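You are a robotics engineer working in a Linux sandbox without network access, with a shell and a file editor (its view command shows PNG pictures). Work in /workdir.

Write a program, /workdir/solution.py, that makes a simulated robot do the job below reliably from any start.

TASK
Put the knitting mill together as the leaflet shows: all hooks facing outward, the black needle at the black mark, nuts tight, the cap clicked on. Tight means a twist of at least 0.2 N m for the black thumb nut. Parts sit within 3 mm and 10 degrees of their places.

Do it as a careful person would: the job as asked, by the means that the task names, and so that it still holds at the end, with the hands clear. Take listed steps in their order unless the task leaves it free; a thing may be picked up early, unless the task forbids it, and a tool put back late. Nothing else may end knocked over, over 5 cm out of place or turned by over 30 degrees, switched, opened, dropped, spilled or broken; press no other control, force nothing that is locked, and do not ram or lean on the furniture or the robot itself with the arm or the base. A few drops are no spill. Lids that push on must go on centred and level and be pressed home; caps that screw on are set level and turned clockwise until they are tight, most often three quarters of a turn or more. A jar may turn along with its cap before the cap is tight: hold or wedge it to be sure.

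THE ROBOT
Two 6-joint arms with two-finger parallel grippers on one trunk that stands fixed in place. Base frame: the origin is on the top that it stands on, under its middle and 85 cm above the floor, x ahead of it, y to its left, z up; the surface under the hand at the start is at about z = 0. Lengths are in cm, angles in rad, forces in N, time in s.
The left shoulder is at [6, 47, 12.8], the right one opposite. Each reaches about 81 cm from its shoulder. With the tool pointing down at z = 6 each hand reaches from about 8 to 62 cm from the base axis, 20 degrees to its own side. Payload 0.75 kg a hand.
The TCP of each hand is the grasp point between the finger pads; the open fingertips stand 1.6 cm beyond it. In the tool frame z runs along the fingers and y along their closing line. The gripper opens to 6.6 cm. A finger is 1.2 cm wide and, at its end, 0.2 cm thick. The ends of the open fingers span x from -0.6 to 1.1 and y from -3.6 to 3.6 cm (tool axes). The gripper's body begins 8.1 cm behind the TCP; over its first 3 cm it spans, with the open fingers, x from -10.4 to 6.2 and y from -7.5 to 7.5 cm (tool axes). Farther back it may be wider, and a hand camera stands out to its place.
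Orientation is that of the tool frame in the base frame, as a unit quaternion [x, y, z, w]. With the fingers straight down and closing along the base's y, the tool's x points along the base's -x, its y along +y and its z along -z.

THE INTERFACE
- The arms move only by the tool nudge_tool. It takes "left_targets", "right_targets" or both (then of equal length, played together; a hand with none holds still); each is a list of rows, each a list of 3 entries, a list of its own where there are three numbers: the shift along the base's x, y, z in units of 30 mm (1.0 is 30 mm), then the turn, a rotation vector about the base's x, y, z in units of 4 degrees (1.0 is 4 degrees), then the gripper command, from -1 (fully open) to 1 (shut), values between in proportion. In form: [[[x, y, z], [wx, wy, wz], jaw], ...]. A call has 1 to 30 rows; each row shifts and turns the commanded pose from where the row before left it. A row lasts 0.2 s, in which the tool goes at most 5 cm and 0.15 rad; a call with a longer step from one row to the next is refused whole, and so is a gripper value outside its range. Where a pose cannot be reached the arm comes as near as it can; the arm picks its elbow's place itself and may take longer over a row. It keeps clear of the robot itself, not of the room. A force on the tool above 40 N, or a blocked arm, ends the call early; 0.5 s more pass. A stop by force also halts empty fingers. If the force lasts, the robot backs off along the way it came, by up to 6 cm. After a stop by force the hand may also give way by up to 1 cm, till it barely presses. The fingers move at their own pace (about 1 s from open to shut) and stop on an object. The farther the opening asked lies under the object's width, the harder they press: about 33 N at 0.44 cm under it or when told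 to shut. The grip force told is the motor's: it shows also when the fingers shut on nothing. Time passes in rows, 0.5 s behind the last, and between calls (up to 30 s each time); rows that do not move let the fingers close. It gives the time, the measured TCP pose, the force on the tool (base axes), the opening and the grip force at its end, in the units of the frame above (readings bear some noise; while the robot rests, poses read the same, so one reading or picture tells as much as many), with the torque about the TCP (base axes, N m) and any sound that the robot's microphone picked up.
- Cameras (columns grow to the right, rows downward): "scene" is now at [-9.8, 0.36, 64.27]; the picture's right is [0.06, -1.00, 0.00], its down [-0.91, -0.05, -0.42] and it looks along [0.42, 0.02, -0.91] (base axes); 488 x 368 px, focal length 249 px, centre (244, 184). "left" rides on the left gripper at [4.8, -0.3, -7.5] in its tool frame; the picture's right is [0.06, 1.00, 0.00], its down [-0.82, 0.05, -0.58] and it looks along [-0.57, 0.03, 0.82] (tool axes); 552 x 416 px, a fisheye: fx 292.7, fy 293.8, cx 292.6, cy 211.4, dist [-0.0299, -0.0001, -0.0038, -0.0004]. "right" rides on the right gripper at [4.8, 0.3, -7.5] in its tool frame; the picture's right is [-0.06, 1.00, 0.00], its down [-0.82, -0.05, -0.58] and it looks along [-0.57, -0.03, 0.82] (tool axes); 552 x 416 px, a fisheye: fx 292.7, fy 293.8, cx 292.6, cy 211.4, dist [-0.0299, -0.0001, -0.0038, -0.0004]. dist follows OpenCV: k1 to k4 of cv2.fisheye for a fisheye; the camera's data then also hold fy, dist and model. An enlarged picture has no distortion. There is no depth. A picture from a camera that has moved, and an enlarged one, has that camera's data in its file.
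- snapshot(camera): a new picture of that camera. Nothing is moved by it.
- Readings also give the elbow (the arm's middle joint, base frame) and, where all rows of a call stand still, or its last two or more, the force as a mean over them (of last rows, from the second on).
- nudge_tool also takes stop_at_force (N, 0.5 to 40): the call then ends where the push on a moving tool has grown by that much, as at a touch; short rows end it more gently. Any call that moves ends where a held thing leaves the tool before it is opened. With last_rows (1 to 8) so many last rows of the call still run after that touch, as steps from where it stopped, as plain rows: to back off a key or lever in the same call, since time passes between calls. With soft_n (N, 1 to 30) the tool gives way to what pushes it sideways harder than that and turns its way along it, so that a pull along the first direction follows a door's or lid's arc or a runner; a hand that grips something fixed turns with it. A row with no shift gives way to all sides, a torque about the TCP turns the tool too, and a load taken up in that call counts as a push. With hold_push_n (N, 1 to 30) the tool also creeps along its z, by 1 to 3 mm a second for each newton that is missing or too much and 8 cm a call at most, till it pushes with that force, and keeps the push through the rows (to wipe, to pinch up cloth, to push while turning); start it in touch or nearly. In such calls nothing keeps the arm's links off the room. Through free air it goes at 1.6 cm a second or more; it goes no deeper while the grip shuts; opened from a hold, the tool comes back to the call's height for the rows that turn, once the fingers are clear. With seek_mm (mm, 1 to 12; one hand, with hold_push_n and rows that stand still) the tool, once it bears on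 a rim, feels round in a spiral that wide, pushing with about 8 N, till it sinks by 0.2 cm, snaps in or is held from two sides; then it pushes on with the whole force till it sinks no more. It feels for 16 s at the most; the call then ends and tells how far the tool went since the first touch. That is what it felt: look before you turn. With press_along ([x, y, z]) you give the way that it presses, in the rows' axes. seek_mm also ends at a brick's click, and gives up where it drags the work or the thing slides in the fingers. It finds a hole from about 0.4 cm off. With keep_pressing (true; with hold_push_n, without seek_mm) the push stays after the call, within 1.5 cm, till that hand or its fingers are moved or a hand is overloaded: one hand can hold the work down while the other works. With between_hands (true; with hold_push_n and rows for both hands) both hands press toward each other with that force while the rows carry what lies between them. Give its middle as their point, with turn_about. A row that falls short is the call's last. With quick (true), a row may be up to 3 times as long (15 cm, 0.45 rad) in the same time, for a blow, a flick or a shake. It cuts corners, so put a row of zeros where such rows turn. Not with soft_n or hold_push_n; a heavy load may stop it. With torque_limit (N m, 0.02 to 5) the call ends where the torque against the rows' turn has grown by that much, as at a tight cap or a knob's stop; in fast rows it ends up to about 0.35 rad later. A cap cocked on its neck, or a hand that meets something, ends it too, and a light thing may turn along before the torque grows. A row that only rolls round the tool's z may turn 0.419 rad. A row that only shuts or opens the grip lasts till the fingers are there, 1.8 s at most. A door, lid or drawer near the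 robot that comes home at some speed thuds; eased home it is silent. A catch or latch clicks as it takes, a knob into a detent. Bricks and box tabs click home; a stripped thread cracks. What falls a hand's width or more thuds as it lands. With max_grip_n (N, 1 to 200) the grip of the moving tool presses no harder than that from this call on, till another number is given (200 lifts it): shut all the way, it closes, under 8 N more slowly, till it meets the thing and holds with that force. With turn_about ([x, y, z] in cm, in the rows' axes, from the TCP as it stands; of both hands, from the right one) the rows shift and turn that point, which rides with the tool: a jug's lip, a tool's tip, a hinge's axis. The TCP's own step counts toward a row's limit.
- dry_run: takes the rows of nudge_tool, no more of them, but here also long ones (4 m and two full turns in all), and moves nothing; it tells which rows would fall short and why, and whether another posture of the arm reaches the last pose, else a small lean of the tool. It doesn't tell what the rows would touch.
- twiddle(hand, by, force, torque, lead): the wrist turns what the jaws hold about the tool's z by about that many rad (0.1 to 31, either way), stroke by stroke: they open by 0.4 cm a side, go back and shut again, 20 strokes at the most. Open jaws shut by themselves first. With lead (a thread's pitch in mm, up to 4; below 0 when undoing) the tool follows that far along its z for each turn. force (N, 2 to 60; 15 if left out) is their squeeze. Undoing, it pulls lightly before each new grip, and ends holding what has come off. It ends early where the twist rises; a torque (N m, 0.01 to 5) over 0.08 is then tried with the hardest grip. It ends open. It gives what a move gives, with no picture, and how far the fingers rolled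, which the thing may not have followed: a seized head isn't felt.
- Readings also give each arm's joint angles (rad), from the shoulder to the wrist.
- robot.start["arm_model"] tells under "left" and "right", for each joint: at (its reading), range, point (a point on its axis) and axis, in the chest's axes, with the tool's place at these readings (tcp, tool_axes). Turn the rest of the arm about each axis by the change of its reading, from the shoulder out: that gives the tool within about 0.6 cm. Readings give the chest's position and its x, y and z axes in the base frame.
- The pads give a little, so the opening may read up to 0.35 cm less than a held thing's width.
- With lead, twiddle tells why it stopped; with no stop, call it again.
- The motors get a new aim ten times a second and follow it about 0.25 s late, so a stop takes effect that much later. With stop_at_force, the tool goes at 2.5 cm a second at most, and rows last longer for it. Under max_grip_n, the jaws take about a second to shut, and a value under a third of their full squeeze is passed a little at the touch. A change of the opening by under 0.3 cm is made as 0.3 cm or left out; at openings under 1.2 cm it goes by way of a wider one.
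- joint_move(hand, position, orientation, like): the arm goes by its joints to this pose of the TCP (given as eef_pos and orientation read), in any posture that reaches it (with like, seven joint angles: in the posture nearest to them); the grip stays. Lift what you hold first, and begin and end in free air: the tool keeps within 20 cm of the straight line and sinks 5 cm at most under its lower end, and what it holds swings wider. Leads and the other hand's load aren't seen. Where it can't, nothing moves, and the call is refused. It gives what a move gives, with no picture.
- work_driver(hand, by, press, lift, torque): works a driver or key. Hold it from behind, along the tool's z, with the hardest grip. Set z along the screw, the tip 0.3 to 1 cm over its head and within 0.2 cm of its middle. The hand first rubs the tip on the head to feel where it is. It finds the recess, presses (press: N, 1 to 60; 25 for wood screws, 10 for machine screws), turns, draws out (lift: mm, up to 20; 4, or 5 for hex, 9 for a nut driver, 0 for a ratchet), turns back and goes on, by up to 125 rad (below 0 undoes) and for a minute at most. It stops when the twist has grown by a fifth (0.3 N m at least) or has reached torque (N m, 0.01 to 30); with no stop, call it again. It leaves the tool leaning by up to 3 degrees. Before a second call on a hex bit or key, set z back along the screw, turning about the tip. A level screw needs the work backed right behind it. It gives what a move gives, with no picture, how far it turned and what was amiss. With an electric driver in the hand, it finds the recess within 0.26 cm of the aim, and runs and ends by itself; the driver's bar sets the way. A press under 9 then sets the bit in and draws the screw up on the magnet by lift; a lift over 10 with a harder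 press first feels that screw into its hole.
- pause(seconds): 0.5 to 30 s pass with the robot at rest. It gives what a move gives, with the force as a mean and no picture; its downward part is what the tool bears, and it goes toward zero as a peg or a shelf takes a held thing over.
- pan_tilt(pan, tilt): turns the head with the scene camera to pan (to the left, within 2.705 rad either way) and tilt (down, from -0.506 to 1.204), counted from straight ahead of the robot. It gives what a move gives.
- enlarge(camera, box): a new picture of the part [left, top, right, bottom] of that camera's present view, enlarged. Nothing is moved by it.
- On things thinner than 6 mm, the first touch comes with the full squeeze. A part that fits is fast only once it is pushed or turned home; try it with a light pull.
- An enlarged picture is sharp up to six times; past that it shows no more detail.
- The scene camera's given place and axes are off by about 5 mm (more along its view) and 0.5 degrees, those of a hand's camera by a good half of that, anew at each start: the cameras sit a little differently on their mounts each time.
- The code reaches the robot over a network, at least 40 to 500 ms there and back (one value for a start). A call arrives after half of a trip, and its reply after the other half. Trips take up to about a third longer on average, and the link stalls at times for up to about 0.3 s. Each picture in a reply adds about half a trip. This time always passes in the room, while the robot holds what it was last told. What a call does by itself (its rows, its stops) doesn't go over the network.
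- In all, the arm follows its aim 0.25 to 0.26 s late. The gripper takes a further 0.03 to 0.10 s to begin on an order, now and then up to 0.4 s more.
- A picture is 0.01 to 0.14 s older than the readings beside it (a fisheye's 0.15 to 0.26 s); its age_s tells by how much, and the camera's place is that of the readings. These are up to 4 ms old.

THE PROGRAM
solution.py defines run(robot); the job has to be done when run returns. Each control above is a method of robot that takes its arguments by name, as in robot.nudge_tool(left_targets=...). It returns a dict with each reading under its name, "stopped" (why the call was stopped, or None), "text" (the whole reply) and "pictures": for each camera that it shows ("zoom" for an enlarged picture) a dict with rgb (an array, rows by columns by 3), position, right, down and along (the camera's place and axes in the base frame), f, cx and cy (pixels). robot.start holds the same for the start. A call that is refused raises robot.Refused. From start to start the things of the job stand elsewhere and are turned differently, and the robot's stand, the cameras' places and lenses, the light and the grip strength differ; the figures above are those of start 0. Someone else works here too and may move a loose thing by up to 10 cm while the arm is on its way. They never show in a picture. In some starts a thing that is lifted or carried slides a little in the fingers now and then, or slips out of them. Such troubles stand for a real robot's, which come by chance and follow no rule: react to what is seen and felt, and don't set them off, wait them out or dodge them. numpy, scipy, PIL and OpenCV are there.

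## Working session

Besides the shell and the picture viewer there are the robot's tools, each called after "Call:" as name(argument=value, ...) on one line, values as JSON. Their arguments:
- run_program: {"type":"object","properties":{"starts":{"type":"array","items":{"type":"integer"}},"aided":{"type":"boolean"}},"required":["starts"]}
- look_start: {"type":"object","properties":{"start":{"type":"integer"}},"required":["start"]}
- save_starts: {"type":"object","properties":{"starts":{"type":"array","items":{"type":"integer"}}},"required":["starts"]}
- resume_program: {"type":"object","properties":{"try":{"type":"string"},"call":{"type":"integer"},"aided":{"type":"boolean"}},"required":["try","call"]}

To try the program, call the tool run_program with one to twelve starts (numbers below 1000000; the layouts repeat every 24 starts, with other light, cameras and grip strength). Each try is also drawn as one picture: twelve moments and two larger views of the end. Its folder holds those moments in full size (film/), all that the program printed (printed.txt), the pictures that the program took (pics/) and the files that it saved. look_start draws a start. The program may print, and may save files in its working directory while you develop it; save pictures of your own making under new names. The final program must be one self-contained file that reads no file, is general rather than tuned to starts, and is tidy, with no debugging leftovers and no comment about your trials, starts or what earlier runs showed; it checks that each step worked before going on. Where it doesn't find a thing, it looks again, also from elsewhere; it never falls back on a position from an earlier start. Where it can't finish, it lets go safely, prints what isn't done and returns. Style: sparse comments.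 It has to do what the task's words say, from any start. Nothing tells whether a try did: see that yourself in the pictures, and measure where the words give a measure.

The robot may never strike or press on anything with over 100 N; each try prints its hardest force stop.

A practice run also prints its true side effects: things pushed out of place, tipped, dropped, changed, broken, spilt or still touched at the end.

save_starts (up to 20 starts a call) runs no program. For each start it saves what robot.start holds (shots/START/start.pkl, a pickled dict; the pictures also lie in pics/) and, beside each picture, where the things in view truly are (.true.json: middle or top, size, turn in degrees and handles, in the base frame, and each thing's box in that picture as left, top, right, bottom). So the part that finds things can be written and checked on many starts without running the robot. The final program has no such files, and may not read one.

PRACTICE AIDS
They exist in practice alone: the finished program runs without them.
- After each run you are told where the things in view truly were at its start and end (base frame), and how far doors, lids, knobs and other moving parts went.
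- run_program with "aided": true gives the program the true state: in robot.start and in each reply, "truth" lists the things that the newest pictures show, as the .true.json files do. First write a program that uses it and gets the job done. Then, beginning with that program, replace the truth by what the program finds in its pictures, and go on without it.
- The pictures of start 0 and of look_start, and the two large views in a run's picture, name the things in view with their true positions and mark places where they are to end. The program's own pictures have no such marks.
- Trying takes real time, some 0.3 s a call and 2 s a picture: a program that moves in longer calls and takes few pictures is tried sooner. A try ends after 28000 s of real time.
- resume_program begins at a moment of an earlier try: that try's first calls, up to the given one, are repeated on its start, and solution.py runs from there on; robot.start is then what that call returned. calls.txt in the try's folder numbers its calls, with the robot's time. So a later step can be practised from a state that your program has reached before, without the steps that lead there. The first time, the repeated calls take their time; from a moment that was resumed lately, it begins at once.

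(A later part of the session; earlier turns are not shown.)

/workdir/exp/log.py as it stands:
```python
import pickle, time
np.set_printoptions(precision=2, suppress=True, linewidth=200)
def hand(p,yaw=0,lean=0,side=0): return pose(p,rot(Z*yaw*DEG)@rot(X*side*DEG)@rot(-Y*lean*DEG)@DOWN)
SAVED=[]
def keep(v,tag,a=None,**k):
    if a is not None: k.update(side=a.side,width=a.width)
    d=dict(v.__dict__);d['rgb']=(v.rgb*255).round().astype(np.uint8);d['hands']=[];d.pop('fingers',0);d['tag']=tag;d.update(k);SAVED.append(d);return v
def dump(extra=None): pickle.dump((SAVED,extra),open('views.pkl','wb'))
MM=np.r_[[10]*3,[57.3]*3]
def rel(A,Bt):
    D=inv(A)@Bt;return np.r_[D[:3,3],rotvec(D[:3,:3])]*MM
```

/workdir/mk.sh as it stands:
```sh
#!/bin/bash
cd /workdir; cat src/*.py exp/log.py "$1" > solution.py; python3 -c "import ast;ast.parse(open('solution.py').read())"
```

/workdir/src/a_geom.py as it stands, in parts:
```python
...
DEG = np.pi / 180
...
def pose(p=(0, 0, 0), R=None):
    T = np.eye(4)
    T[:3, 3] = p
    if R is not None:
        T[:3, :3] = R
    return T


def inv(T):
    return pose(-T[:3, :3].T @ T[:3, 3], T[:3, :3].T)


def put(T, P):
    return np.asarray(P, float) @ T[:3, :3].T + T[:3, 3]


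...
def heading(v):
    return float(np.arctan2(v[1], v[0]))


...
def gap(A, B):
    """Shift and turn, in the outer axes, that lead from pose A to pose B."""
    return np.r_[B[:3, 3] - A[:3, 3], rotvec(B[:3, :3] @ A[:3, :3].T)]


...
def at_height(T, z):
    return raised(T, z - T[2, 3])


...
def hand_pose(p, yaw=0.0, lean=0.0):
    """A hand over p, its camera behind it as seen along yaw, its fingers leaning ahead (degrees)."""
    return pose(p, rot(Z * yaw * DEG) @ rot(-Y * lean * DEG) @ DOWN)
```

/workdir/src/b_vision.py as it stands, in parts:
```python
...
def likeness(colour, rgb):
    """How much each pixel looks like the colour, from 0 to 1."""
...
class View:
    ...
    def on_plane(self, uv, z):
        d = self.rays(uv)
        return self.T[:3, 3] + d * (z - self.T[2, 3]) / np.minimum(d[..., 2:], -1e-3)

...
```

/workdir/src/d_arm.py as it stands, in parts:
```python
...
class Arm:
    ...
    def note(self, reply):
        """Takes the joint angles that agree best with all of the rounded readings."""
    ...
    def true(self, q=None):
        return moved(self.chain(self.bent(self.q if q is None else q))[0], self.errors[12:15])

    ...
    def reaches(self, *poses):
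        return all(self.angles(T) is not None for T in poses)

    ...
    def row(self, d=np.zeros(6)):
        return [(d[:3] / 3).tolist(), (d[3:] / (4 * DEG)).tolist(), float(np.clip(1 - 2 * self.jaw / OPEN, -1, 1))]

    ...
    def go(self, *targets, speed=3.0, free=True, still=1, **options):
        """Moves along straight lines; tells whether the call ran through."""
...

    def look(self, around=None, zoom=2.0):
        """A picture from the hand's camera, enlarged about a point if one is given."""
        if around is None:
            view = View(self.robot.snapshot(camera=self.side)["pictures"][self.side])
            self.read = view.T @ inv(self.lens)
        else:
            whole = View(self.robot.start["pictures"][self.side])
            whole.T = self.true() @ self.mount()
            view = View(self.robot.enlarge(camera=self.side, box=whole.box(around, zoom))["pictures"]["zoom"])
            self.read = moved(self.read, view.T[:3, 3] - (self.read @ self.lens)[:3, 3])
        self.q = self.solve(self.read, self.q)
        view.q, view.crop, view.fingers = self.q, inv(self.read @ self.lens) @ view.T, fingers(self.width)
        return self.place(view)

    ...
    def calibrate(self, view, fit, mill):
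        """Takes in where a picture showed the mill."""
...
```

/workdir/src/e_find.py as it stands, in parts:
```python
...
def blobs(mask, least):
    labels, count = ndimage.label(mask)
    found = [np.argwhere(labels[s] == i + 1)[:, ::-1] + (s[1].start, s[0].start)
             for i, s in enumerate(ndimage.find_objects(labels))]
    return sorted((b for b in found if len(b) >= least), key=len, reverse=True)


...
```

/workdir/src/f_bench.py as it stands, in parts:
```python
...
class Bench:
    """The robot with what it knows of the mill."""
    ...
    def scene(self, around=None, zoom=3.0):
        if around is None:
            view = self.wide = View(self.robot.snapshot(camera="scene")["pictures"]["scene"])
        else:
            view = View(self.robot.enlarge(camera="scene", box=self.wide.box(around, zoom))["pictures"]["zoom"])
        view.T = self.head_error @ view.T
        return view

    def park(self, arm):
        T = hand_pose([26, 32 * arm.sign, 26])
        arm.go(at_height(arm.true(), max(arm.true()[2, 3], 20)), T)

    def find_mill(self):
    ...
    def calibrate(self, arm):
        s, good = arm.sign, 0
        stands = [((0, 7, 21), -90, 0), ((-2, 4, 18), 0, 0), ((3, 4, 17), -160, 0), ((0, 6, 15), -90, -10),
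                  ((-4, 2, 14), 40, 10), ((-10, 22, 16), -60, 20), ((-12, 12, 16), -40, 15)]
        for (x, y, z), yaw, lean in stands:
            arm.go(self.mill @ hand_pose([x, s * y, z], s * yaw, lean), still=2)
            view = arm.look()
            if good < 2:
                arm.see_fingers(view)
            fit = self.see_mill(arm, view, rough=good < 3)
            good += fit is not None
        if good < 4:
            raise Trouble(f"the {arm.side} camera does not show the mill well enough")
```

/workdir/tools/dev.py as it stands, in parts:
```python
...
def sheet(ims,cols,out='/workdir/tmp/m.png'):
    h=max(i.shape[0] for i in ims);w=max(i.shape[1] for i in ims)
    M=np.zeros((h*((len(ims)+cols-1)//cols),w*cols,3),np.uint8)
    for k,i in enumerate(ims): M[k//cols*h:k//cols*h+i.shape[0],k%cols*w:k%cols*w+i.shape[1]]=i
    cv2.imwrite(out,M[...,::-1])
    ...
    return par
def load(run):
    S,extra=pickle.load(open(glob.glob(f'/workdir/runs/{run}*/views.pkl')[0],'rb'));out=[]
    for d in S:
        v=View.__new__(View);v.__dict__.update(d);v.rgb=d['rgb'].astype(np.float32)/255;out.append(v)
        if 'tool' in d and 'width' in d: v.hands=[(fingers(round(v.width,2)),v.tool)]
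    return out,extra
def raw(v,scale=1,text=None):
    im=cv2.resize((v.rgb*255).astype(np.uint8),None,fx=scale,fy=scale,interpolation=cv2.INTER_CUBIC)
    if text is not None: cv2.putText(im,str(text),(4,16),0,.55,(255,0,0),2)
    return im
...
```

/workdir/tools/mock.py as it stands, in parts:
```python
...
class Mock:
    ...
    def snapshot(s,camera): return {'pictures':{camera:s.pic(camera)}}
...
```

```bash
cd /workdir && python3 - <<'E'
s=open('src/d_arm.py').read()
s=s.replace('''    def look(self, around=None, zoom=2.0):''','''    def rest(self, seconds=0.5):
        self.note(self.robot.pause(seconds=seconds))

    def find_lens(self):
        self.rest(1)
        self.lens = inv(self.read) @ View(self.robot.snapshot(camera=self.side)["pictures"][self.side]).T

    def look(self, around=None, zoom=2.0):''')
open('src/d_arm.py','w').write(s)
s=open('src/f_bench.py').read()
s=s.replace('''        s, good = arm.sign, 0
''','''        s, good = arm.sign, 0
        arm.find_lens()
''')
open('src/f_bench.py','w').write(s)
E
cat > exp/e15.py <<'E'
def run(robot):
    B=Bench(robot);L,R=B.arms;truth={}
    def tr():
        pass
    try:
      f=B.find_mill();print('mill',B.mill[:3,3],heading(B.mill[:3,0])/DEG,f.share,f.count)
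      off=B.mill@pose([-24,0,0]);wide=keep(B.wide,'wide');at={}
      for col,lo,hi in (('yellow',10,18),('green',4,14),('orange',1.5,5.5),('red',.8,3.2)):
        for b in blobs(ndimage.binary_closing(likeness(col,wide.rgb)>.4),6):
          P=wide.on_plane(b,1.5);c=(P.min(0)+P.max(0))/2
          if lo<np.ptp(P,axis=0).max()<hi and -4<c[0]<46 and abs(c[1])<44: at[col]=c;break
      print(at)
      at.update(teal=put(off,[24.8,-24,1.4]),nuts=put(off,[11,6.5,2]),wheel=put(off,[11,-3,4]),lrack=put(off,[11,23,4]),rrack=put(off,[11,-23,4]))
      for k,P in at.items(): keep(B.scene(P,{'yellow':4,'teal':3,'lrack':4,'rrack':4}.get(k,6)),'scene '+k)
      def shot(a,tag,P,yaw,z,zoom):
          for dy in (0,30,-30,60,-60):
            T=hand_pose([P[0],P[1],z],yaw+dy)
            if a.reaches(T,at_height(T,16)): break
          else: print('no reach',tag);return
          a.go(at_height(a.true(),max(a.true()[2,3],16)),at_height(T,16),T,still=2)
          keep(a.look(P,zoom),tag,a)
      for a in (L,R):
        B.calibrate(a);print(a.side,len(a.sightings),a.errors[:6]/DEG,a.errors[12:15],a.errors[15:18],a.errors[18:]/DEG)
        if a is L:
          if 'yellow' in at: shot(a,'yellow',at['yellow'],-45,14,1.5)
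          if 'green' in at and at['green'][1]>0: shot(a,'green',at['green'],-45,12,2)
          shot(a,'needle',put(off,[11.6,21.4,5]),0,11.5,3)
          shot(a,'nuts',at['nuts'],-90,10,3)
          if 'orange' in at:
            P=at['orange']
            for yaw in (0,-90,-180,90):
              T=hand_pose([P[0],P[1],2.5],yaw);d=gap(a.command,T)
              print(' counter',P,yaw,a.reaches(T),robot.dry_run(left_targets=[a.row(d)])['text'][:150].replace('\n',' '))
            shot(a,'orange',P,-130,12,3)
        else:
          shot(a,'teal',at['teal'],60,15,1.2)
          if 'green' in at and at['green'][1]<0: shot(a,'green',at['green'],45,13,2)
          shot(a,'wheel',at['wheel'],90,13,2)
          if 'red' in at: shot(a,'red',at['red'],90,11,4)
        B.park(a)
    finally:
      dump(dict(mill=B.mill))
E
./mk.sh exp/e15.py
```

```text
(no output)
```

Call:
run_program(starts=[1,2,4,6,8,9,10,12])

```text
start 1: the program ran to its end; ended at 129 s after 72 calls; force stops 0; side effects: none; picture: runs/015_start1/film.png
truly, at the start (base frame, cm): yellow gear ring middle [29.7, 35.4, 1.3], turned -26.0 degrees; teal clamp ring middle [24.8, -24.0, 1.4], turned -50.0 degrees; black hook needle middle [11.0, 21.4, 4.5], turned -180.0 degrees; blue hook needle middle [11.0, 17.8, 4.5], turned -180.0 degrees; blue hook needle middle [11.0, 14.2, 4.5], turned -180.0 degrees; blue hook needle middle [11.0, -14.2, 4.5], turned -180.0 degrees; blue hook needle middle [11.0, -17.8, 4.5], turned -180.0 degrees; blue hook needle middle [11.0, -21.4, 4.5], turned -180.0 degrees; blue hook needle middle [11.0, -25.0, 4.5], turned -180.0 degrees; blue hook needle middle [11.0, -28.6, 4.5], turned -180.0 degrees; blue hook needle middle [11.0,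 -32.2, 4.5], turned -180.0 degrees; blue hook needle middle [11.0, 32.2, 4.5], turned -180.0 degrees; blue hook needle middle [11.0, 28.6, 4.5], turned -180.0 degrees; blue hook needle middle [11.0, 25.0, 4.5], turned -180.0 degrees; white crank wheel middle [10.9, -2.8, 4.2], turned -90.0 degrees; green yarn guide middle [36.3, 14.9, 1.2], turned -28.0 degrees
truly, at the end (base frame, cm): yellow gear ring middle [29.7, 35.4, 1.3], turned -26.0 degrees; teal clamp ring middle [24.8, -24.0, 1.4], turned -50.0 degrees; black hook needle middle [11.0, 21.4, 4.5], turned -180.0 degrees; blue hook needle middle [11.0, 17.8, 4.5], turned -180.0 degrees; blue hook needle middle [11.0, 14.2, 4.5], turned -180.0 degrees; blue hook needle middle [11.0, -14.2, 4.5], turned -180.0 degrees; blue hook needle middle [11.0, -17.8, 4.5], turned -180.0 degrees; blue hook needle middle [11.0, -21.4, 4.5], turned -180.0 degrees; blue hook needle middle [11.0, -25.0, 4.5], turned -180.0 degrees; blue hook needle middle [11.0, -28.6, 4.5], turned -180.0 degrees; blue hook needle middle [11.0, -32.2, 4.5], turned -180.0 degrees; blue hook needle middle [11.0, 32.2, 4.5], turned -180.0 degrees; blue hook needle middle [11.0, 28.6, 4.5], turned -180.0 degrees; blue hook needle middle [11.0, 25.0, 4.5], turned -180.0 degrees; white crank wheel middle [10.9, -2.8, 4.2], turned -90.0 degrees; green yarn guide middle [36.3, 14.9, 1.2], turned -28.0 degrees
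mill [23.71 -0.79  0.  ] -0.16637118581909724 0.6378662540471917 448.41997659517574
{'yellow': array([29.47, 34.74,  1.5 ]), 'green': array([36.04, 13.41,  1.5 ]), 'orange': array([-0.03, 19.63,  1.5 ]), 'red': array([ 10.91, -10.2 ,   1.5 ])}
left 9 [ 1.84  0.18  0.65 -4.32 -3.13  3.23] [-0.9  -1.06 -0.07] [ 0.44 -0.25 -0.34] [-0.39 -0.31  0.02]
 counter [-0.03 19.63  1.5 ] 0 True every row is in reach
 counter [-0.03 19.63  1.5 ] -90 True every row is in reach
 counter [-0.03 19.63  1.5 ] -180 True every row is in reach
 counter [-0.03 19.63  1.5 ] 90 True every row is in reach
right 9 [-1.1  -0.08  0.22  2.86 -2.38 -4.8 ] [-1.2  -0.89  0.04] [-0.13 -0.06  0.01] [-0.03 -0.01  0.25]

start 2: the program ran to its end; ended at 131 s after 72 calls; force stops 0; side effects: none; picture: runs/015_start2/film.png
truly, at the start (base frame, cm): yellow gear ring middle [27.2, 29.3, 1.6], turned 92.0 degrees; teal clamp ring middle [24.8, -24.0, 1.4], turned -50.0 degrees; black hook needle middle [11.0, 21.4, 4.5], turned 180.0 degrees; blue hook needle middle [11.0, 17.8, 4.5], turned 180.0 degrees; blue hook needle middle [11.0, 14.2, 4.5], turned 180.0 degrees; blue hook needle middle [11.0, -14.2, 4.5], turned 180.0 degrees; blue hook needle middle [11.0, -17.8, 4.5], turned 180.0 degrees; blue hook needle middle [11.0, -21.4, 4.5], turned 180.0 degrees; blue hook needle middle [11.0, -25.0, 4.5], turned 180.0 degrees; blue hook needle middle [11.0, -28.6, 4.5], turned 180.0 degrees; blue hook needle middle [11.0, -32.2, 4.5], turned 180.0 degrees; blue hook needle middle [11.0, 32.2, 4.5], turned 180.0 degrees; blue hook needle middle [11.0, 28.6, 4.5], turned 180.0 degrees; blue hook needle middle [11.0, 25.0, 4.5], turned 180.0 degrees; white crank wheel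 middle [10.9, -2.8, 4.2], turned -90.0 degrees; green yarn guide middle [28.4, 17.2, 1.5], turned 159.0 degrees
truly, at the end (base frame, cm): yellow gear ring middle [27.2, 29.3, 1.6], turned 92.0 degrees; teal clamp ring middle [24.8, -24.0, 1.4], turned -50.0 degrees; black hook needle middle [11.0, 21.4, 4.5], turned 180.0 degrees; blue hook needle middle [11.0, 17.8, 4.5], turned 180.0 degrees; blue hook needle middle [11.0, 14.2, 4.5], turned 180.0 degrees; blue hook needle middle [11.0, -14.2, 4.5], turned 180.0 degrees; blue hook needle middle [11.0, -17.8, 4.5], turned 180.0 degrees; blue hook needle middle [11.0, -21.4, 4.5], turned 180.0 degrees; blue hook needle middle [11.0, -25.0, 4.5], turned 180.0 degrees; blue hook needle middle [11.0, -28.6, 4.5], turned 180.0 degrees; blue hook needle middle [11.0, -32.2, 4.5], turned 180.0 degrees; blue hook needle middle [11.0, 32.2, 4.5], turned 180.0 degrees; blue hook needle middle [11.0, 28.6, 4.5], turned 180.0 degrees; blue hook needle middle [11.0, 25.0, 4.5], turned 180.0 degrees; white crank wheel middle [10.9, -2.8, 4.2], turned -90.0 degrees; green yarn guide middle [28.4, 17.2, 1.5], turned 159.0 degrees
mill [23.93  0.21  0.  ] 0.20671876385322982 0.62052602062785 425.6808501507051
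{'yellow': array([27.41, 29.7 ,  1.5 ]), 'green': array([28.32, 18.13,  1.5 ]), 'orange': array([ 2.2 , 34.55,  1.5 ]), 'red': array([11.13, -9.17,  1.5 ])}
left 9 [ 0.24  0.25  0.06 -0.26 -1.37  1.61] [-0.39  0.31 -0.05] [ 0.76 -0.08 -0.63] [-0.01 -0.29 -0.24]
 counter [ 2.2  34.55  1.5 ] 0 True left hand would fall short: row 1 (row 1: the arm would meet the robot's body; short by 5.3 cm and 0.279 rad; no clear posture reaches the last pose f
 counter [ 2.2  34.55  1.5 ] -90 True left hand would fall short: row 1 (row 1: the arm would meet the robot's body; short by 1.1 cm and 0.0 rad; no clear posture reaches the last pose fro
 counter [ 2.2  34.55  1.5 ] -180 True left hand would fall short: row 1 (row 1: the arm would meet the robot's body; short by 5.3 cm and 0.279 rad; no clear posture reaches the last pose f
 counter [ 2.2  34.55  1.5 ] 90 True left hand would fall short: row 1 (row 1: the arm would meet the robot's body; short by 1.5 cm and 0.157 rad; no clear posture reaches the last pose f
right 9 [-0.36  0.02  0.11  1.87 -1.61  0.94] [-0.63  0.05 -0.14] [-0.08  0.3   0.01] [ 0.06 -0.11  0.44]

start 4: the program ran to its end; ended at 134 s after 72 calls; force stops 0; side effects: none; picture: runs/015_start4/film.png
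truly, at the start (base frame, cm): yellow gear ring middle [31.6, 26.0, 1.6], turned 78.0 degrees; teal clamp ring middle [24.8, -24.0, 1.4], turned -50.0 degrees; black hook needle middle [11.0, 21.4, 4.5], turned 180.0 degrees; blue hook needle middle [11.0, 17.8, 4.5], turned 180.0 degrees; blue hook needle middle [11.0, 14.2, 4.5], turned 180.0 degrees; blue hook needle middle [11.0, -14.2, 4.5], turned 180.0 degrees; blue hook needle middle [11.0, -17.8, 4.5], turned 180.0 degrees; blue hook needle middle [11.0, -21.4, 4.5], turned 180.0 degrees; blue hook needle middle [11.0, -25.0, 4.5], turned 180.0 degrees; blue hook needle middle [11.0, -28.6, 4.5], turned 180.0 degrees; blue hook needle middle [11.0, -32.2, 4.5], turned 180.0 degrees; blue hook needle middle [11.0, 32.2, 4.5], turned 180.0 degrees; blue hook needle middle [11.0, 28.6, 4.5], turned 180.0 degrees; blue hook needle middle [11.0, 25.0, 4.5], turned 180.0 degrees; white crank wheel middle [10.9, -2.8, 4.2], turned -90.0 degrees; green yarn guide middle [21.2, 24.6, 1.5], turned 4.0 degrees
truly, at the end (base frame, cm): yellow gear ring middle [31.6, 26.0, 1.6], turned 78.0 degrees; teal clamp ring middle [24.8, -24.0, 1.4], turned -50.0 degrees; black hook needle middle [11.0, 21.4, 4.5], turned 180.0 degrees; blue hook needle middle [11.0, 17.8, 4.5], turned 180.0 degrees; blue hook needle middle [11.0, 14.2, 4.5], turned 180.0 degrees; blue hook needle middle [11.0, -14.2, 4.5], turned 180.0 degrees; blue hook needle middle [11.0, -17.8, 4.5], turned 180.0 degrees; blue hook needle middle [11.0, -21.4, 4.5], turned 180.0 degrees; blue hook needle middle [11.0, -25.0, 4.5], turned 180.0 degrees; blue hook needle middle [11.0, -28.6, 4.5], turned 180.0 degrees; blue hook needle middle [11.0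, -32.2, 4.5], turned 180.0 degrees; blue hook needle middle [11.0, 32.2, 4.5], turned 180.0 degrees; blue hook needle middle [11.0, 28.6, 4.5], turned 180.0 degrees; blue hook needle middle [11.0, 25.0, 4.5], turned 180.0 degrees; white crank wheel middle [10.9, -2.8, 4.2], turned -90.0 degrees; green yarn guide middle [21.2, 24.6, 1.5], turned 4.0 degrees
mill [25.19  1.15  0.  ] 0.30291298293208163 0.7000011263673191 464.8007479078999
{'yellow': array([33.09, 27.64,  1.5 ]), 'green': array([22.74, 25.75,  1.5 ]), 'orange': array([ 2.6 , 35.49,  1.5 ]), 'red': array([14.27, -6.73,  1.5 ])}
left 9 [-0.28  0.19 -0.8   0.16  1.5  -0.59] [ 1.18  1.19 -0.16] [ 0.36 -0.02 -0.26] [ 0.23  0.01 -0.05]
 counter [ 2.6  35.49  1.5 ] 0 True left hand would fall short: row 1 (row 1: the arm would meet the robot's body; short by 6.8 cm and 0.332 rad; no clear posture reaches the last pose f
 counter [ 2.6  35.49  1.5 ] -90 True left hand would fall short: row 1 (row 1: the arm would meet the robot's body; short by 2.0 cm and 0.0 rad; no clear posture reaches the last pose fro
 counter [ 2.6  35.49  1.5 ] -180 True left hand would fall short: row 1 (row 1: the arm would meet the robot's body; short by 6.6 cm and 0.332 rad; no clear posture reaches the last pose f
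 counter [ 2.6  35.49  1.5 ] 90 True left hand would fall short: row 1 (row 1: joint 6 at its end (1 is at the shoulder); short by 2.8 cm and 0.279 rad; no clear posture reaches the last 
right 9 [-0.14 -0.45  0.22  1.    1.24 -0.93] [ 1.96  1.07 -0.09] [-0.3   0.28  0.15] [-0.28 -0.36  0.07]

start 6: the program ran to its end; ended at 165 s after 72 calls; force stops 0; side effects: none; picture: runs/015_start6/film.png
truly, at the start (base frame, cm): yellow gear ring middle [25.3, 36.7, 1.3], turned -172.0 degrees; teal clamp ring middle [24.8, -24.0, 1.4], turned -50.0 degrees; blue hook needle middle [11.0, -17.8, 4.5], turned 180.0 degrees; blue hook needle middle [11.0, -21.4, 4.5], turned 180.0 degrees; blue hook needle middle [11.0, -25.0, 4.5], turned 180.0 degrees; blue hook needle middle [11.0, -28.6, 4.5], turned 180.0 degrees; blue hook needle middle [11.0, -32.2, 4.5], turned 180.0 degrees; blue hook needle middle [11.0, 32.2, 4.5], turned 180.0 degrees; white crank wheel middle [10.9, -2.8, 4.2], turned -90.0 degrees; green yarn guide middle [35.4, 23.9, 1.2], turned -68.0 degrees; orange row counter middle [2.6, 29.2, 1.1], turned 81.0 degrees; black thumb nut middle [11.1, 9.2, 1.7], turned -90.0 degrees; black thumb nut middle [11.1, 4.0, 1.7], turned -90.0 degrees; eyelet press lever middle [39.5, -48.0, 29.9], turned to -0.0 degrees (shut 0.0, open 50.0); eyelet press ram middle [42.0, -48.0, 10.9], slid to 0.0 (shut 0.0, open 2.2); ball of yarn middle [33.0, 58.0, 3.0], turned 90.0 degrees
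truly, at the end (base frame, cm): yellow gear ring middle [25.3, 36.7, 1.3], turned -172.0 degrees; teal clamp ring middle [24.8, -24.0, 1.4], turned -50.0 degrees; black hook needle middle [11.0, 21.4, 4.5], turned 180.0 degrees; blue hook needle middle [11.0, 17.8, 4.5], turned 180.0 degrees; blue hook needle middle [11.0, 14.2, 4.5], turned 180.0 degrees; blue hook needle middle [11.0, -14.2, 4.5], turned 180.0 degrees; blue hook needle middle [11.0, -17.8, 4.5], turned 180.0 degrees; blue hook needle middle [11.0, -21.4, 4.5], turned 180.0 degrees; blue hook needle middle [11.0, -25.0, 4.5], turned 180.0 degrees; blue hook needle middle [11.0, -28.6, 4.5], turned 180.0 degrees; blue hook needle middle [11.0, -32.2, 4.5], turned 180.0 degrees; blue hook needle middle [11.0, 32.2, 4.5], turned 180.0 degrees; blue hook needle middle [11.0, 28.6, 4.5], turned 180.0 degrees; blue hook needle middle [11.0, 25.0, 4.5], turned 180.0 degrees; white crank wheel middle [10.9, -2.8, 4.2], turned -90.0 degrees; green yarn guide middle [35.4, 23.9, 1.2], turned -68.0 degrees
truly, parts that move: eyelet press lever turns from 0 (shut) to 50 (open) degrees: -0 at the start, -0 to -0 on the way, -0 at the end; eyelet press ram slides from 0 (shut) to 22 (open) mm: 0 at the start, 0 to 0 on the way, 0 at the end
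mill [25.16 -0.1   0.  ] -0.032264443954694536 0.5813872174235369 329.0651650617219
{'yellow': array([26.68, 36.7 ,  1.5 ]), 'green': array([36.06, 22.31,  1.5 ]), 'orange': array([ 3.66, 27.64,  1.5 ]), 'red': array([  9.52, -11.8 ,   1.5 ])}
left 9 [-0.08  0.15 -0.36  0.87 -0.34  2.4 ] [ 1.1   0.14 -0.22] [-0.21 -0.05  0.37] [ 0.17 -0.47 -0.02]
 counter [ 3.66 27.64  1.5 ] 0 True every row is in reach
 counter [ 3.66 27.64  1.5 ] -90 True every row is in reach
 counter [ 3.66 27.64  1.5 ] -180 True every row is in reach
 counter [ 3.66 27.64  1.5 ] 90 True every row is in reach
right 9 [-1.26  0.    0.23  4.1  -0.89  0.03] [ 0.81 -0.44 -0.06] [ 0.39 -0.05 -0.32] [ 0.31 -0.64  0.04]

start 8: the program ran to its end; ended at 137 s after 72 calls; force stops 0; side effects: none; picture: runs/015_start8/film.png
truly, at the start (base frame, cm): yellow gear ring middle [33.0, 32.5, 1.3], turned 67.0 degrees; teal clamp ring middle [24.8, -24.0, 1.4], turned -50.0 degrees; black hook needle middle [11.0, 21.4, 4.5], turned -180.0 degrees; blue hook needle middle [11.0, 17.8, 4.5], turned -180.0 degrees; blue hook needle middle [11.0, 14.2, 4.5], turned -180.0 degrees; blue hook needle middle [11.0, -14.2, 4.5], turned -180.0 degrees; blue hook needle middle [11.0, -17.8, 4.5], turned -180.0 degrees; blue hook needle middle [11.0, -21.4, 4.5], turned -180.0 degrees; blue hook needle middle [11.0, -25.0, 4.5], turned -180.0 degrees; blue hook needle middle [11.0, -28.6, 4.5], turned -180.0 degrees; blue hook needle middle [11.0, -32.2, 4.5], turned -180.0 degrees; blue hook needle middle [11.0, 32.2, 4.5], turned -180.0 degrees; blue hook needle middle [11.0, 28.6, 4.5], turned -180.0 degrees; blue hook needle middle [11.0, 25.0, 4.5], turned -180.0 degrees; white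 crank wheel middle [10.9, -2.8, 4.2], turned -90.0 degrees; green yarn guide middle [19.2, 17.4, 1.5], turned 124.0 degrees
truly, at the end (base frame, cm): yellow gear ring middle [33.0, 32.5, 1.3], turned 67.0 degrees; teal clamp ring middle [24.8, -24.0, 1.4], turned -50.0 degrees; black hook needle middle [11.0, 21.4, 4.5], turned -180.0 degrees; blue hook needle middle [11.0, 17.8, 4.5], turned -180.0 degrees; blue hook needle middle [11.0, 14.2, 4.5], turned -180.0 degrees; blue hook needle middle [11.0, -14.2, 4.5], turned -180.0 degrees; blue hook needle middle [11.0, -17.8, 4.5], turned -180.0 degrees; blue hook needle middle [11.0, -21.4, 4.5], turned -180.0 degrees; blue hook needle middle [11.0, -25.0, 4.5], turned -180.0 degrees; blue hook needle middle [11.0, -28.6, 4.5], turned -180.0 degrees; blue hook needle middle [11.0, -32.2, 4.5], turned -180.0 degrees; blue hook needle middle [11.0, 32.2, 4.5], turned -180.0 degrees; blue hook needle middle [11.0, 28.6, 4.5], turned -180.0 degrees; blue hook needle middle [11.0, 25.0, 4.5], turned -180.0 degrees; white crank wheel middle [10.9, -2.8, 4.2], turned -90.0 degrees; green yarn guide middle [19.2, 17.4, 1.5], turned 124.0 degrees
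mill [25.18 -0.46  0.  ] 0.2708923096833894 0.5682343346108507 401.1734402352606
{'yellow': array([34.43, 32.26,  1.5 ]), 'green': array([20.35, 17.82,  1.5 ]), 'orange': array([ 3.31, 29.8 ,  1.5 ]), 'red': array([ 12.31, -10.04,   1.5 ])}
left 9 [-0.67  0.04 -0.2   0.47  1.85 -1.91] [ 1.36 -0.4  -0.22] [ 0.24  0.25 -0.2 ] [ 0.02 -0.12 -0.17]
 counter [ 3.31 29.8   1.5 ] 0 True every row is in reach
 counter [ 3.31 29.8   1.5 ] -90 True every row is in reach
 counter [ 3.31 29.8   1.5 ] -180 True every row is in reach
 counter [ 3.31 29.8   1.5 ] 90 True left hand would fall short: row 1 (row 1: joint 6 at its end (1 is at the shoulder); short by 1.7 cm and 0.209 rad; another posture of the arm reaches
right 9 [ 1.24  0.02  0.3  -3.49  0.61 -1.61] [ 1.63 -0.07  0.04] [ 0.66  0.08 -0.74] [ 0.   -0.22  0.25]

start 9: the program ran to its end; ended at 143 s after 72 calls; force stops 0; side effects: none; picture: runs/015_start9/film.png
truly, at the start (base frame, cm): yellow gear ring middle [24.7, 36.7, 1.3], turned 17.0 degrees; teal clamp ring middle [24.8, -24.0, 1.4], turned -50.0 degrees; black hook needle middle [11.0, 21.4, 4.5], turned 180.0 degrees; blue hook needle middle [11.0, -17.8, 4.5], turned 180.0 degrees; blue hook needle middle [11.0, -21.4, 4.5], turned 180.0 degrees; blue hook needle middle [11.0, -25.0, 4.5], turned 180.0 degrees; blue hook needle middle [11.0, -28.6, 4.5], turned 180.0 degrees; blue hook needle middle [11.0, -32.2, 4.5], turned 180.0 degrees; blue hook needle middle [11.0, 32.2, 4.5], turned 180.0 degrees; blue hook needle middle [11.0, 28.6, 4.5], turned 180.0 degrees; blue hook needle middle [11.0, 25.0, 4.5], turned 180.0 degrees; white crank wheel middle [10.9, -2.8, 4.2], turned -90.0 degrees; green yarn guide middle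 [27.0, 20.9, 1.5], turned -62.0 degrees; orange row counter middle [1.1, 33.2, 1.1], turned 61.0 degrees; black thumb nut middle [11.1, 9.2, 1.7], turned -90.0 degrees; black thumb nut middle [11.1, 4.0, 1.7], turned -90.0 degrees
truly, at the end (base frame, cm): yellow gear ring middle [24.7, 36.7, 1.3], turned 17.0 degrees; teal clamp ring middle [24.8, -24.0, 1.4], turned -50.0 degrees; black hook needle middle [11.0, 21.4, 4.5], turned 180.0 degrees; blue hook needle middle [11.0, 17.8, 4.5], turned 180.0 degrees; blue hook needle middle [11.0, 14.2, 4.5], turned 180.0 degrees; blue hook needle middle [11.0, -14.2, 4.5], turned 180.0 degrees; blue hook needle middle [11.0, -17.8, 4.5], turned 180.0 degrees; blue hook needle middle [11.0, -21.4, 4.5], turned 180.0 degrees; blue hook needle middle [11.0, -25.0, 4.5], turned 180.0 degrees; blue hook needle middle [11.0, -28.6, 4.5], turned 180.0 degrees; blue hook needle middle [11.0, -32.2, 4.5], turned 180.0 degrees; blue hook needle middle [11.0, 32.2, 4.5], turned 180.0 degrees; blue hook needle middle [11.0, 28.6, 4.5], turned 180.0 degrees; blue hook needle middle [11.0, 25.0, 4.5], turned 180.0 degrees; white crank wheel middle [10.9, -2.8, 4.2], turned -90.0 degrees; green yarn guide middle [27.0, 20.9, 1.5], turned -62.0 degrees
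mill [23.77  1.29  0.  ] 0.13767675085635844 0.6567551815993273 406.5314574099836
{'yellow': array([24.78, 38.17,  1.5 ]), 'green': array([26.93, 21.07,  1.5 ]), 'orange': array([ 0.89, 34.45,  1.5 ]), 'red': array([10.91, -8.06,  1.5 ])}
left 9 [ 0.12  0.01  0.02 -0.59 -0.69 -0.83] [-0.67  1.27 -0.17] [-0.34  0.36  0.1 ] [ 0.26  0.12 -0.05]
 counter [ 0.89 34.45  1.5 ] 0 True left hand would fall short: row 1 (row 1: the arm would meet the robot's body; short by 5.0 cm and 0.244 rad; no clear posture reaches the last pose f
 counter [ 0.89 34.45  1.5 ] -90 True left hand would fall short: row 1 (row 1: the arm would meet the robot's body; short by 1.4 cm and 0.0 rad; no clear posture reaches the last pose fro
 counter [ 0.89 34.45  1.5 ] -180 True left hand would fall short: row 1 (row 1: the arm would meet the robot's body; short by 5.5 cm and 0.279 rad; no clear posture reaches the last pose f
 counter [ 0.89 34.45  1.5 ] 90 True left hand would fall short: row 1 (row 1: joint 6 at its end (1 is at the shoulder); short by 3.4 cm and 0.349 rad; no clear posture reaches the last 
right 9 [-0.65 -0.42  0.46  2.06  2.04  0.36] [ 0.77  1.19 -0.03] [ 0.08  0.26 -0.43] [-0.18 -0.04  0.09]

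start 10: the program ran to its end; ended at 136 s after 72 calls; force stops 0; side effects: none; picture: runs/015_start10/film.png
truly, at the start (base frame, cm): yellow gear ring middle [29.9, 29.2, 1.6], turned 166.0 degrees; teal clamp ring middle [24.8, -24.0, 1.4], turned -50.0 degrees; black hook needle middle [11.0, 21.4, 4.5], turned 180.0 degrees; blue hook needle middle [11.0, 17.8, 4.5], turned 180.0 degrees; blue hook needle middle [11.0, 14.2, 4.5], turned 180.0 degrees; blue hook needle middle [11.0, -17.8, 4.5], turned 180.0 degrees; blue hook needle middle [11.0, -21.4, 4.5], turned 180.0 degrees; blue hook needle middle [11.0, -25.0, 4.5], turned 180.0 degrees; blue hook needle middle [11.0, -28.6, 4.5], turned 180.0 degrees; blue hook needle middle [11.0, -32.2, 4.5], turned 180.0 degrees; blue hook needle middle [11.0, 32.2, 4.5], turned 180.0 degrees; blue hook needle middle [11.0, 28.6, 4.5], turned 180.0 degrees; blue hook needle middle [11.0, 25.0, 4.5], turned 180.0 degrees; white crank wheel middle [10.9, -2.8, 4.2], turned -90.0 degrees; green yarn guide middle [35.3, -7.6, 1.2], turned -14.0 degrees; orange row counter middle [2.1, 19.2, 1.1], turned 119.0 degrees
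truly, at the end (base frame, cm): yellow gear ring middle [29.9, 29.2, 1.6], turned 166.0 degrees; teal clamp ring middle [24.8, -24.0, 1.4], turned -50.0 degrees; black hook needle middle [11.0, 21.4, 4.5], turned 180.0 degrees; blue hook needle middle [11.0, 17.8, 4.5], turned 180.0 degrees; blue hook needle middle [11.0, 14.2, 4.5], turned 180.0 degrees; blue hook needle middle [11.0, -14.2, 4.5], turned 180.0 degrees; blue hook needle middle [11.0, -17.8, 4.5], turned 180.0 degrees; blue hook needle middle [11.0, -21.4, 4.5], turned 180.0 degrees; blue hook needle middle [11.0, -25.0, 4.5], turned 180.0 degrees; blue hook needle middle [11.0, -28.6, 4.5], turned 180.0 degrees; blue hook needle middle [11.0, -32.2, 4.5], turned 180.0 degrees; blue hook needle middle [11.0, 32.2, 4.5], turned 180.0 degrees; blue hook needle middle [11.0, 28.6, 4.5], turned 180.0 degrees; blue hook needle middle [11.0, 25.0, 4.5], turned 180.0 degrees; white crank wheel middle [10.9, -2.8, 4.2], turned -90.0 degrees; green yarn guide middle [35.3, -7.6, 1.2], turned -14.0 degrees
mill [23.76  0.65  0.  ] 0.13882628228028318 0.6714015790159724 412.911971094823
{'yellow': array([30.15, 30.18,  1.5 ]), 'green': array([35.21, -7.28,  1.5 ]), 'orange': array([ 1.67, 19.41,  1.5 ]), 'red': array([10.83, -8.83,  1.5 ])}
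left 9 [-1.14 -0.14 -0.37  2.7  -0.58 -0.87] [-0.79  0.89 -0.19] [ 0.32 -0.28 -0.36] [ 0.02 -0.48 -0.2 ]
 counter [ 1.67 19.41  1.5 ] 0 True every row is in reach
 counter [ 1.67 19.41  1.5 ] -90 True every row is in reach
 counter [ 1.67 19.41  1.5 ] -180 True every row is in reach
 counter [ 1.67 19.41  1.5 ] 90 True every row is in reach
right 9 [-0.43 -0.03  0.44  1.73  0.63 -0.67] [ 0.16  0.55 -0.07] [ 0.32 -0.02 -0.23] [-0.02 -0.11 -0.15]

start 12: the program ran to its end; ended at 152 s after 72 calls; force stops 0; side effects: none; picture: runs/015_start12/film.png
truly, at the start (base frame, cm): yellow gear ring middle [31.5, 31.3, 1.4], turned 103.0 degrees; teal clamp ring middle [24.8, -24.0, 1.4], turned -50.0 degrees; black hook needle middle [11.0, 21.4, 4.5], turned 180.0 degrees; blue hook needle middle [11.0, 17.8, 4.5], turned 180.0 degrees; blue hook needle middle [11.0, 14.2, 4.5], turned 180.0 degrees; blue hook needle middle [11.0, -14.2, 4.5], turned 180.0 degrees; blue hook needle middle [11.0, -17.8, 4.5], turned 180.0 degrees; blue hook needle middle [11.0, -21.4, 4.5], turned 180.0 degrees; blue hook needle middle [11.0, -25.0, 4.5], turned 180.0 degrees; blue hook needle middle [11.0, -28.6, 4.5], turned 180.0 degrees; blue hook needle middle [11.0, -32.2, 4.5], turned 180.0 degrees; blue hook needle middle [11.0, 32.2, 4.5], turned 180.0 degrees; blue hook needle middle [11.0, 28.6, 4.5], turned 180.0 degrees; blue hook needle middle [11.0, 25.0, 4.5], turned 180.0 degrees; white crank wheel middle [10.9, -2.8, 4.2], turned -90.0 degrees; green yarn guide middle [31.5, 15.8, 5.1], turned 180.0 degrees
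truly, at the end (base frame, cm): yellow gear ring middle [31.5, 31.3, 1.4], turned 103.0 degrees; teal clamp ring middle [24.8, -24.0, 1.4], turned -50.0 degrees; black hook needle middle [11.0, 21.4, 4.5], turned 180.0 degrees; blue hook needle middle [11.0, 17.8, 4.5], turned 180.0 degrees; blue hook needle middle [11.0, 14.2, 4.5], turned 180.0 degrees; blue hook needle middle [11.0, -14.2, 4.5], turned 180.0 degrees; blue hook needle middle [11.0, -17.8, 4.5], turned 180.0 degrees; blue hook needle middle [11.0, -21.4, 4.5], turned 180.0 degrees; blue hook needle middle [11.0, -25.0, 4.5], turned 180.0 degrees; blue hook needle middle [11.0, -28.6, 4.5], turned 180.0 degrees; blue hook needle middle [11.0, -32.2, 4.5], turned 180.0 degrees; blue hook needle middle [11.0, 32.2, 4.5], turned 180.0 degrees; blue hook needle middle [11.0, 28.6, 4.5], turned 180.0 degrees; blue hook needle middle [11.0, 25.0, 4.5], turned 180.0 degrees; white crank wheel middle [10.9, -2.8, 4.2], turned -90.0 degrees; green yarn guide middle [31.5, 15.8, 5.1], turned 180.0 degrees
mill [23.86 -0.43  0.  ] -0.2907657046161325 0.5824119245293718 417.5893498875596
{'yellow': array([31.86, 31.03,  1.5 ]), 'green': array([35.12, 16.93,  1.5 ]), 'orange': array([ 0.93, 24.77,  1.5 ]), 'red': array([  9.55, -11.1 ,   1.5 ])}
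left 9 [ 0.29  0.05  0.03  0.12 -0.47 -1.34] [-0.21 -0.25 -0.19] [0.09 0.15 0.17] [ 0.14 -0.31 -0.1 ]
 counter [ 0.93 24.77  1.5 ] 0 True every row is in reach
 counter [ 0.93 24.77  1.5 ] -90 True every row is in reach
 counter [ 0.93 24.77  1.5 ] -180 True every row is in reach
 counter [ 0.93 24.77  1.5 ] 90 True left hand would fall short: row 1 (row 1: joint 6 at its end (1 is at the shoulder); short by 1.8 cm and 0.262 rad; another posture of the arm reaches
right 9 [-1.57 -0.35 -0.7   3.73  0.97 -1.37] [-0.41 -0.59 -0.32] [ 0.02 -0.01  0.5 ] [-0.35  0.08  0.21]
```

```bash
cd /workdir && cat > tmp/v.py <<'E'
exec(open('tools/dev.py').read())
ims=[]
for s in (1,2,6,8,9,12):
    V,e=load(f'015_start{s}/../015_start{s}') if 0 else load(f'015_start{s}'+'/'*0) if s!=1 else load('015_start1/.')
    for t in ('scene orange','orange','scene red','red','nuts','scene lrack'):
        v=[v for v in V if v.tag==t]
        ims.append(cv2.resize(raw(v[0],1,f'{s} {t}'),(300,226),interpolation=cv2.INTER_AREA) if v else np.zeros((226,300,3),np.uint8))
sheet(ims,6)
E
sed -i "s#def load(run):#def load(run):\n    if 'start' in run: run=run.split('/')[0]+'/.'#; s#glob.glob(f'/workdir/runs/{run}\*/views.pkl')#glob.glob(f'/workdir/runs/{run}'+('' if 'start' in run else '*')+'/views.pkl')#" tools/dev.py; python3 tmp/v.py
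```

```text
(no output)
```

View /workdir/tmp/m.png

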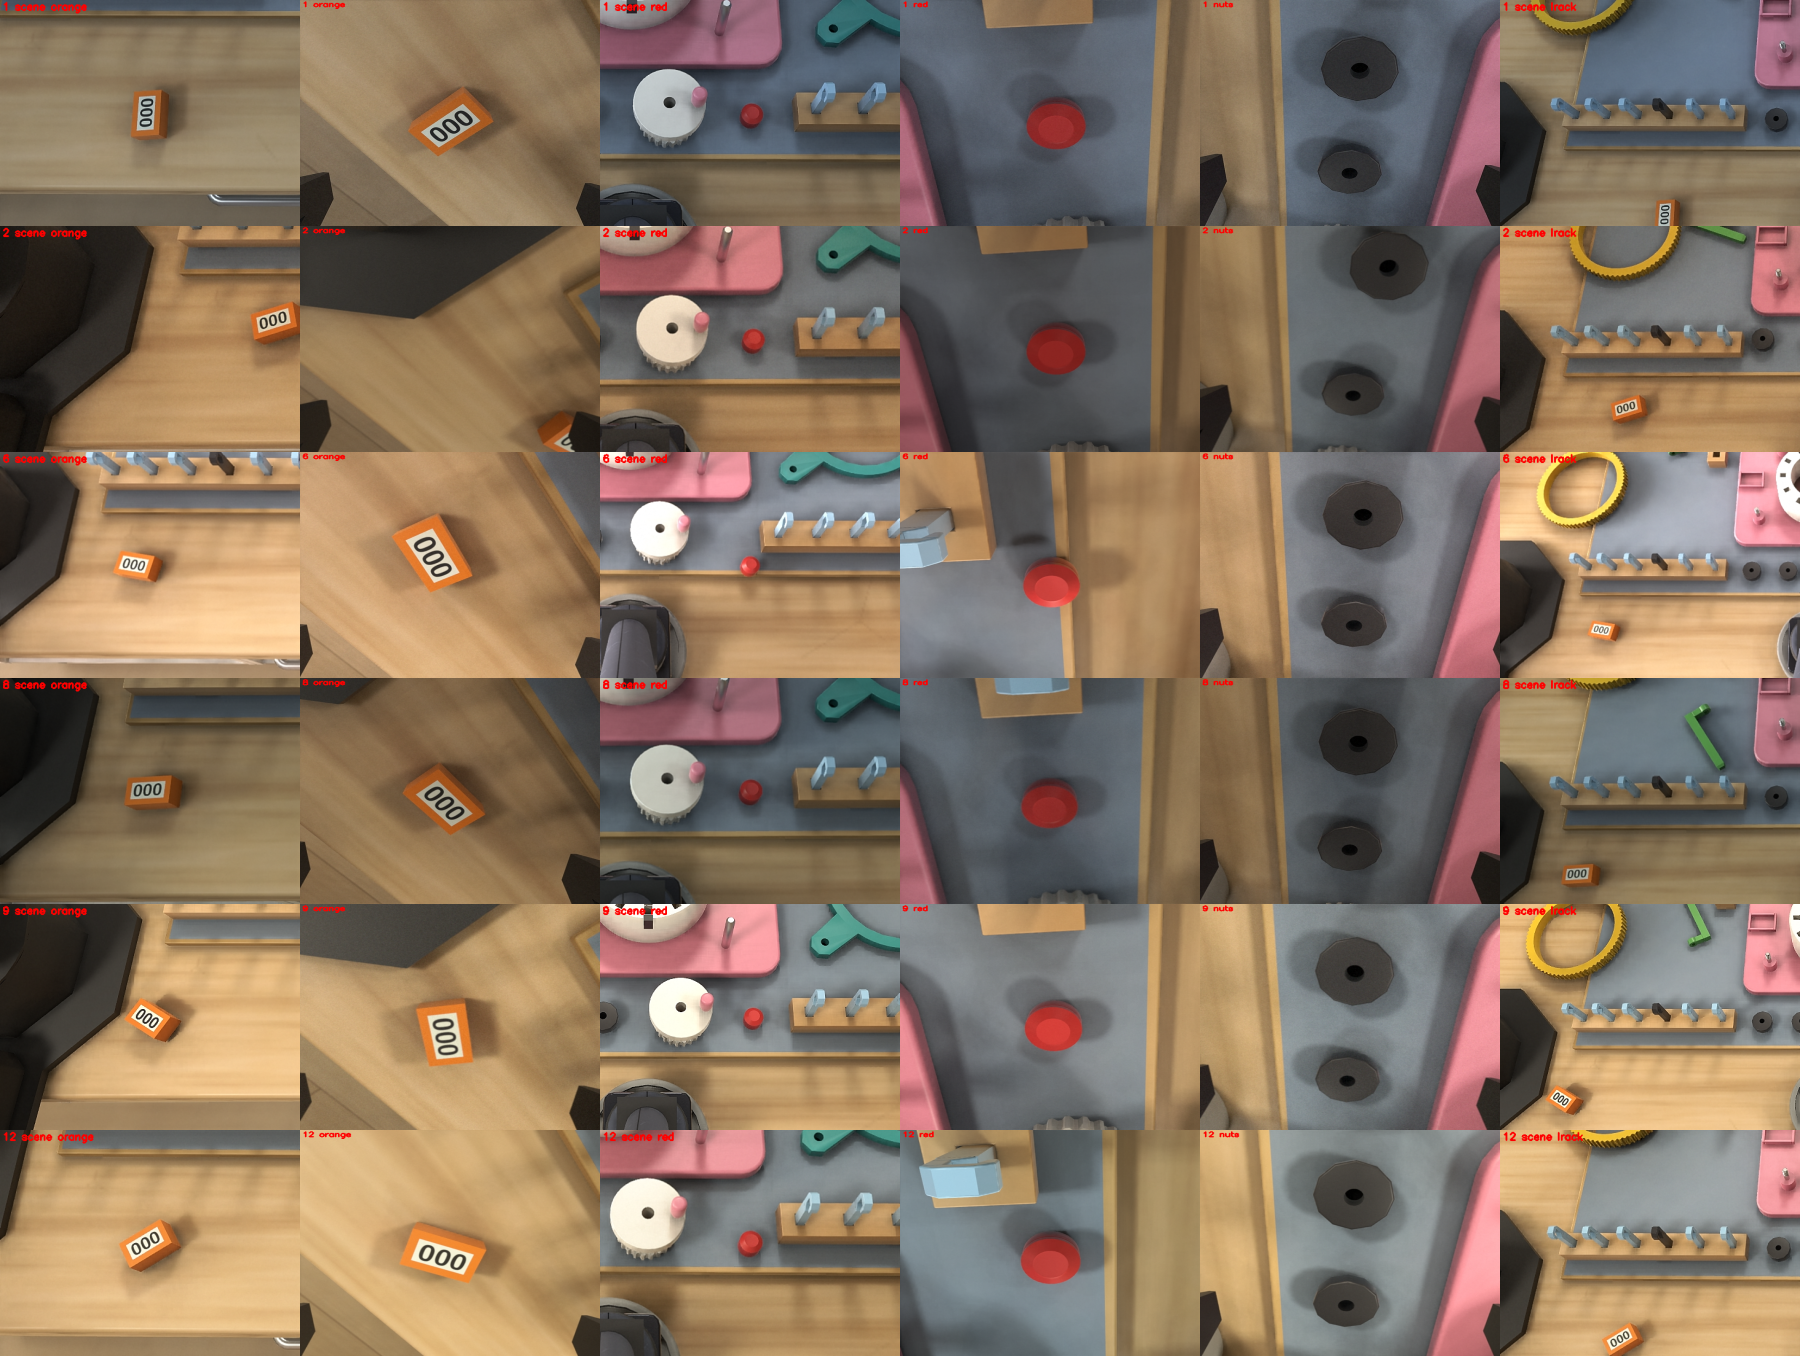

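```bash
cd /workdir && cat > tmp/v.py <<'E'
exec(open('tools/dev.py').read())
# hue / saturation scatter of whole pictures: orange against wood
for s in (1,2,4,6,8,9,10,12):
    V,e=load(f'015_start{s}');o=[]
    for t in ('scene lrack','orange'):
        v=[v for v in V if v.tag==t]
        if not v: continue
        H=cv2.cvtColor(cv2.GaussianBlur(v[0].rgb,(0,0),1),cv2.COLOR_RGB2HSV).reshape(-1,3);H=H[(H[:,0]>10)&(H[:,0]<38)&(H[:,1]>.3)&(H[:,2]>.15)]
        k=H[:,1]-H[:,0]/60;top=H[k>np.sort(k)[-400]];wood=H[k<np.percentile(k,90)]
        o.append('%s orange H%.0f-%.0f S%.2f-%.2f wood H%.0f-%.0f S%.2f-%.2f'%(t[:5],*np.percentile(top[:,0],(5,95)),*np.percentile(top[:,1],(5,95)),*np.percentile(wood[:,0],(1,99)),*np.percentile(wood[:,1],(1,99.9))))
    print(s,' | '.join(o))
ims=[]
for s in (2,6,8,9):
    V,e=load(f'015_start{s}')
    for t in ('needle','yellow','green','wheel'):
        v=[v for v in V if v.tag==t]
        ims.append(cv2.resize(raw(v[0],1,f'{s} {t}'),(400,300),interpolation=cv2.INTER_AREA) if v else np.zeros((226,300,3),np.uint8))
sheet(ims,4)
E
python3 tmp/v.py
```

```text
1 scene orange H24-26 S0.72-0.77 wood H33-38 S0.30-0.41 | orang orange H25-26 S0.80-0.82 wood H31-37 S0.30-0.45
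2 scene orange H22-24 S0.80-0.85 wood H28-34 S0.35-0.57 | orang orange H23-24 S0.86-0.87 wood H31-35 S0.36-0.50
4 scene orange H23-24 S0.81-0.85 wood H32-37 S0.33-0.45 | orang orange H26-27 S0.78-0.78 wood H33-38 S0.30-0.45
6 scene orange H22-26 S0.71-0.84 wood H27-35 S0.31-0.51 | orang orange H24-26 S0.81-0.84 wood H28-33 S0.37-0.55
8 scene orange H25-26 S0.78-0.86 wood H33-38 S0.34-0.47 | orang orange H24-25 S0.84-0.86 wood H30-35 S0.40-0.54
9 scene orange H22-26 S0.78-0.85 wood H31-35 S0.35-0.52 | orang orange H26-27 S0.82-0.83 wood H32-37 S0.37-0.53
10 scene orange H22-25 S0.73-0.78 wood H30-33 S0.34-0.46 | orang orange H27-28 S0.80-0.82 wood H33-38 S0.30-0.47
12 scene orange H22-25 S0.76-0.82 wood H32-36 S0.35-0.51 | orang orange H27-28 S0.81-0.82 wood H33-37 S0.35-0.52
```

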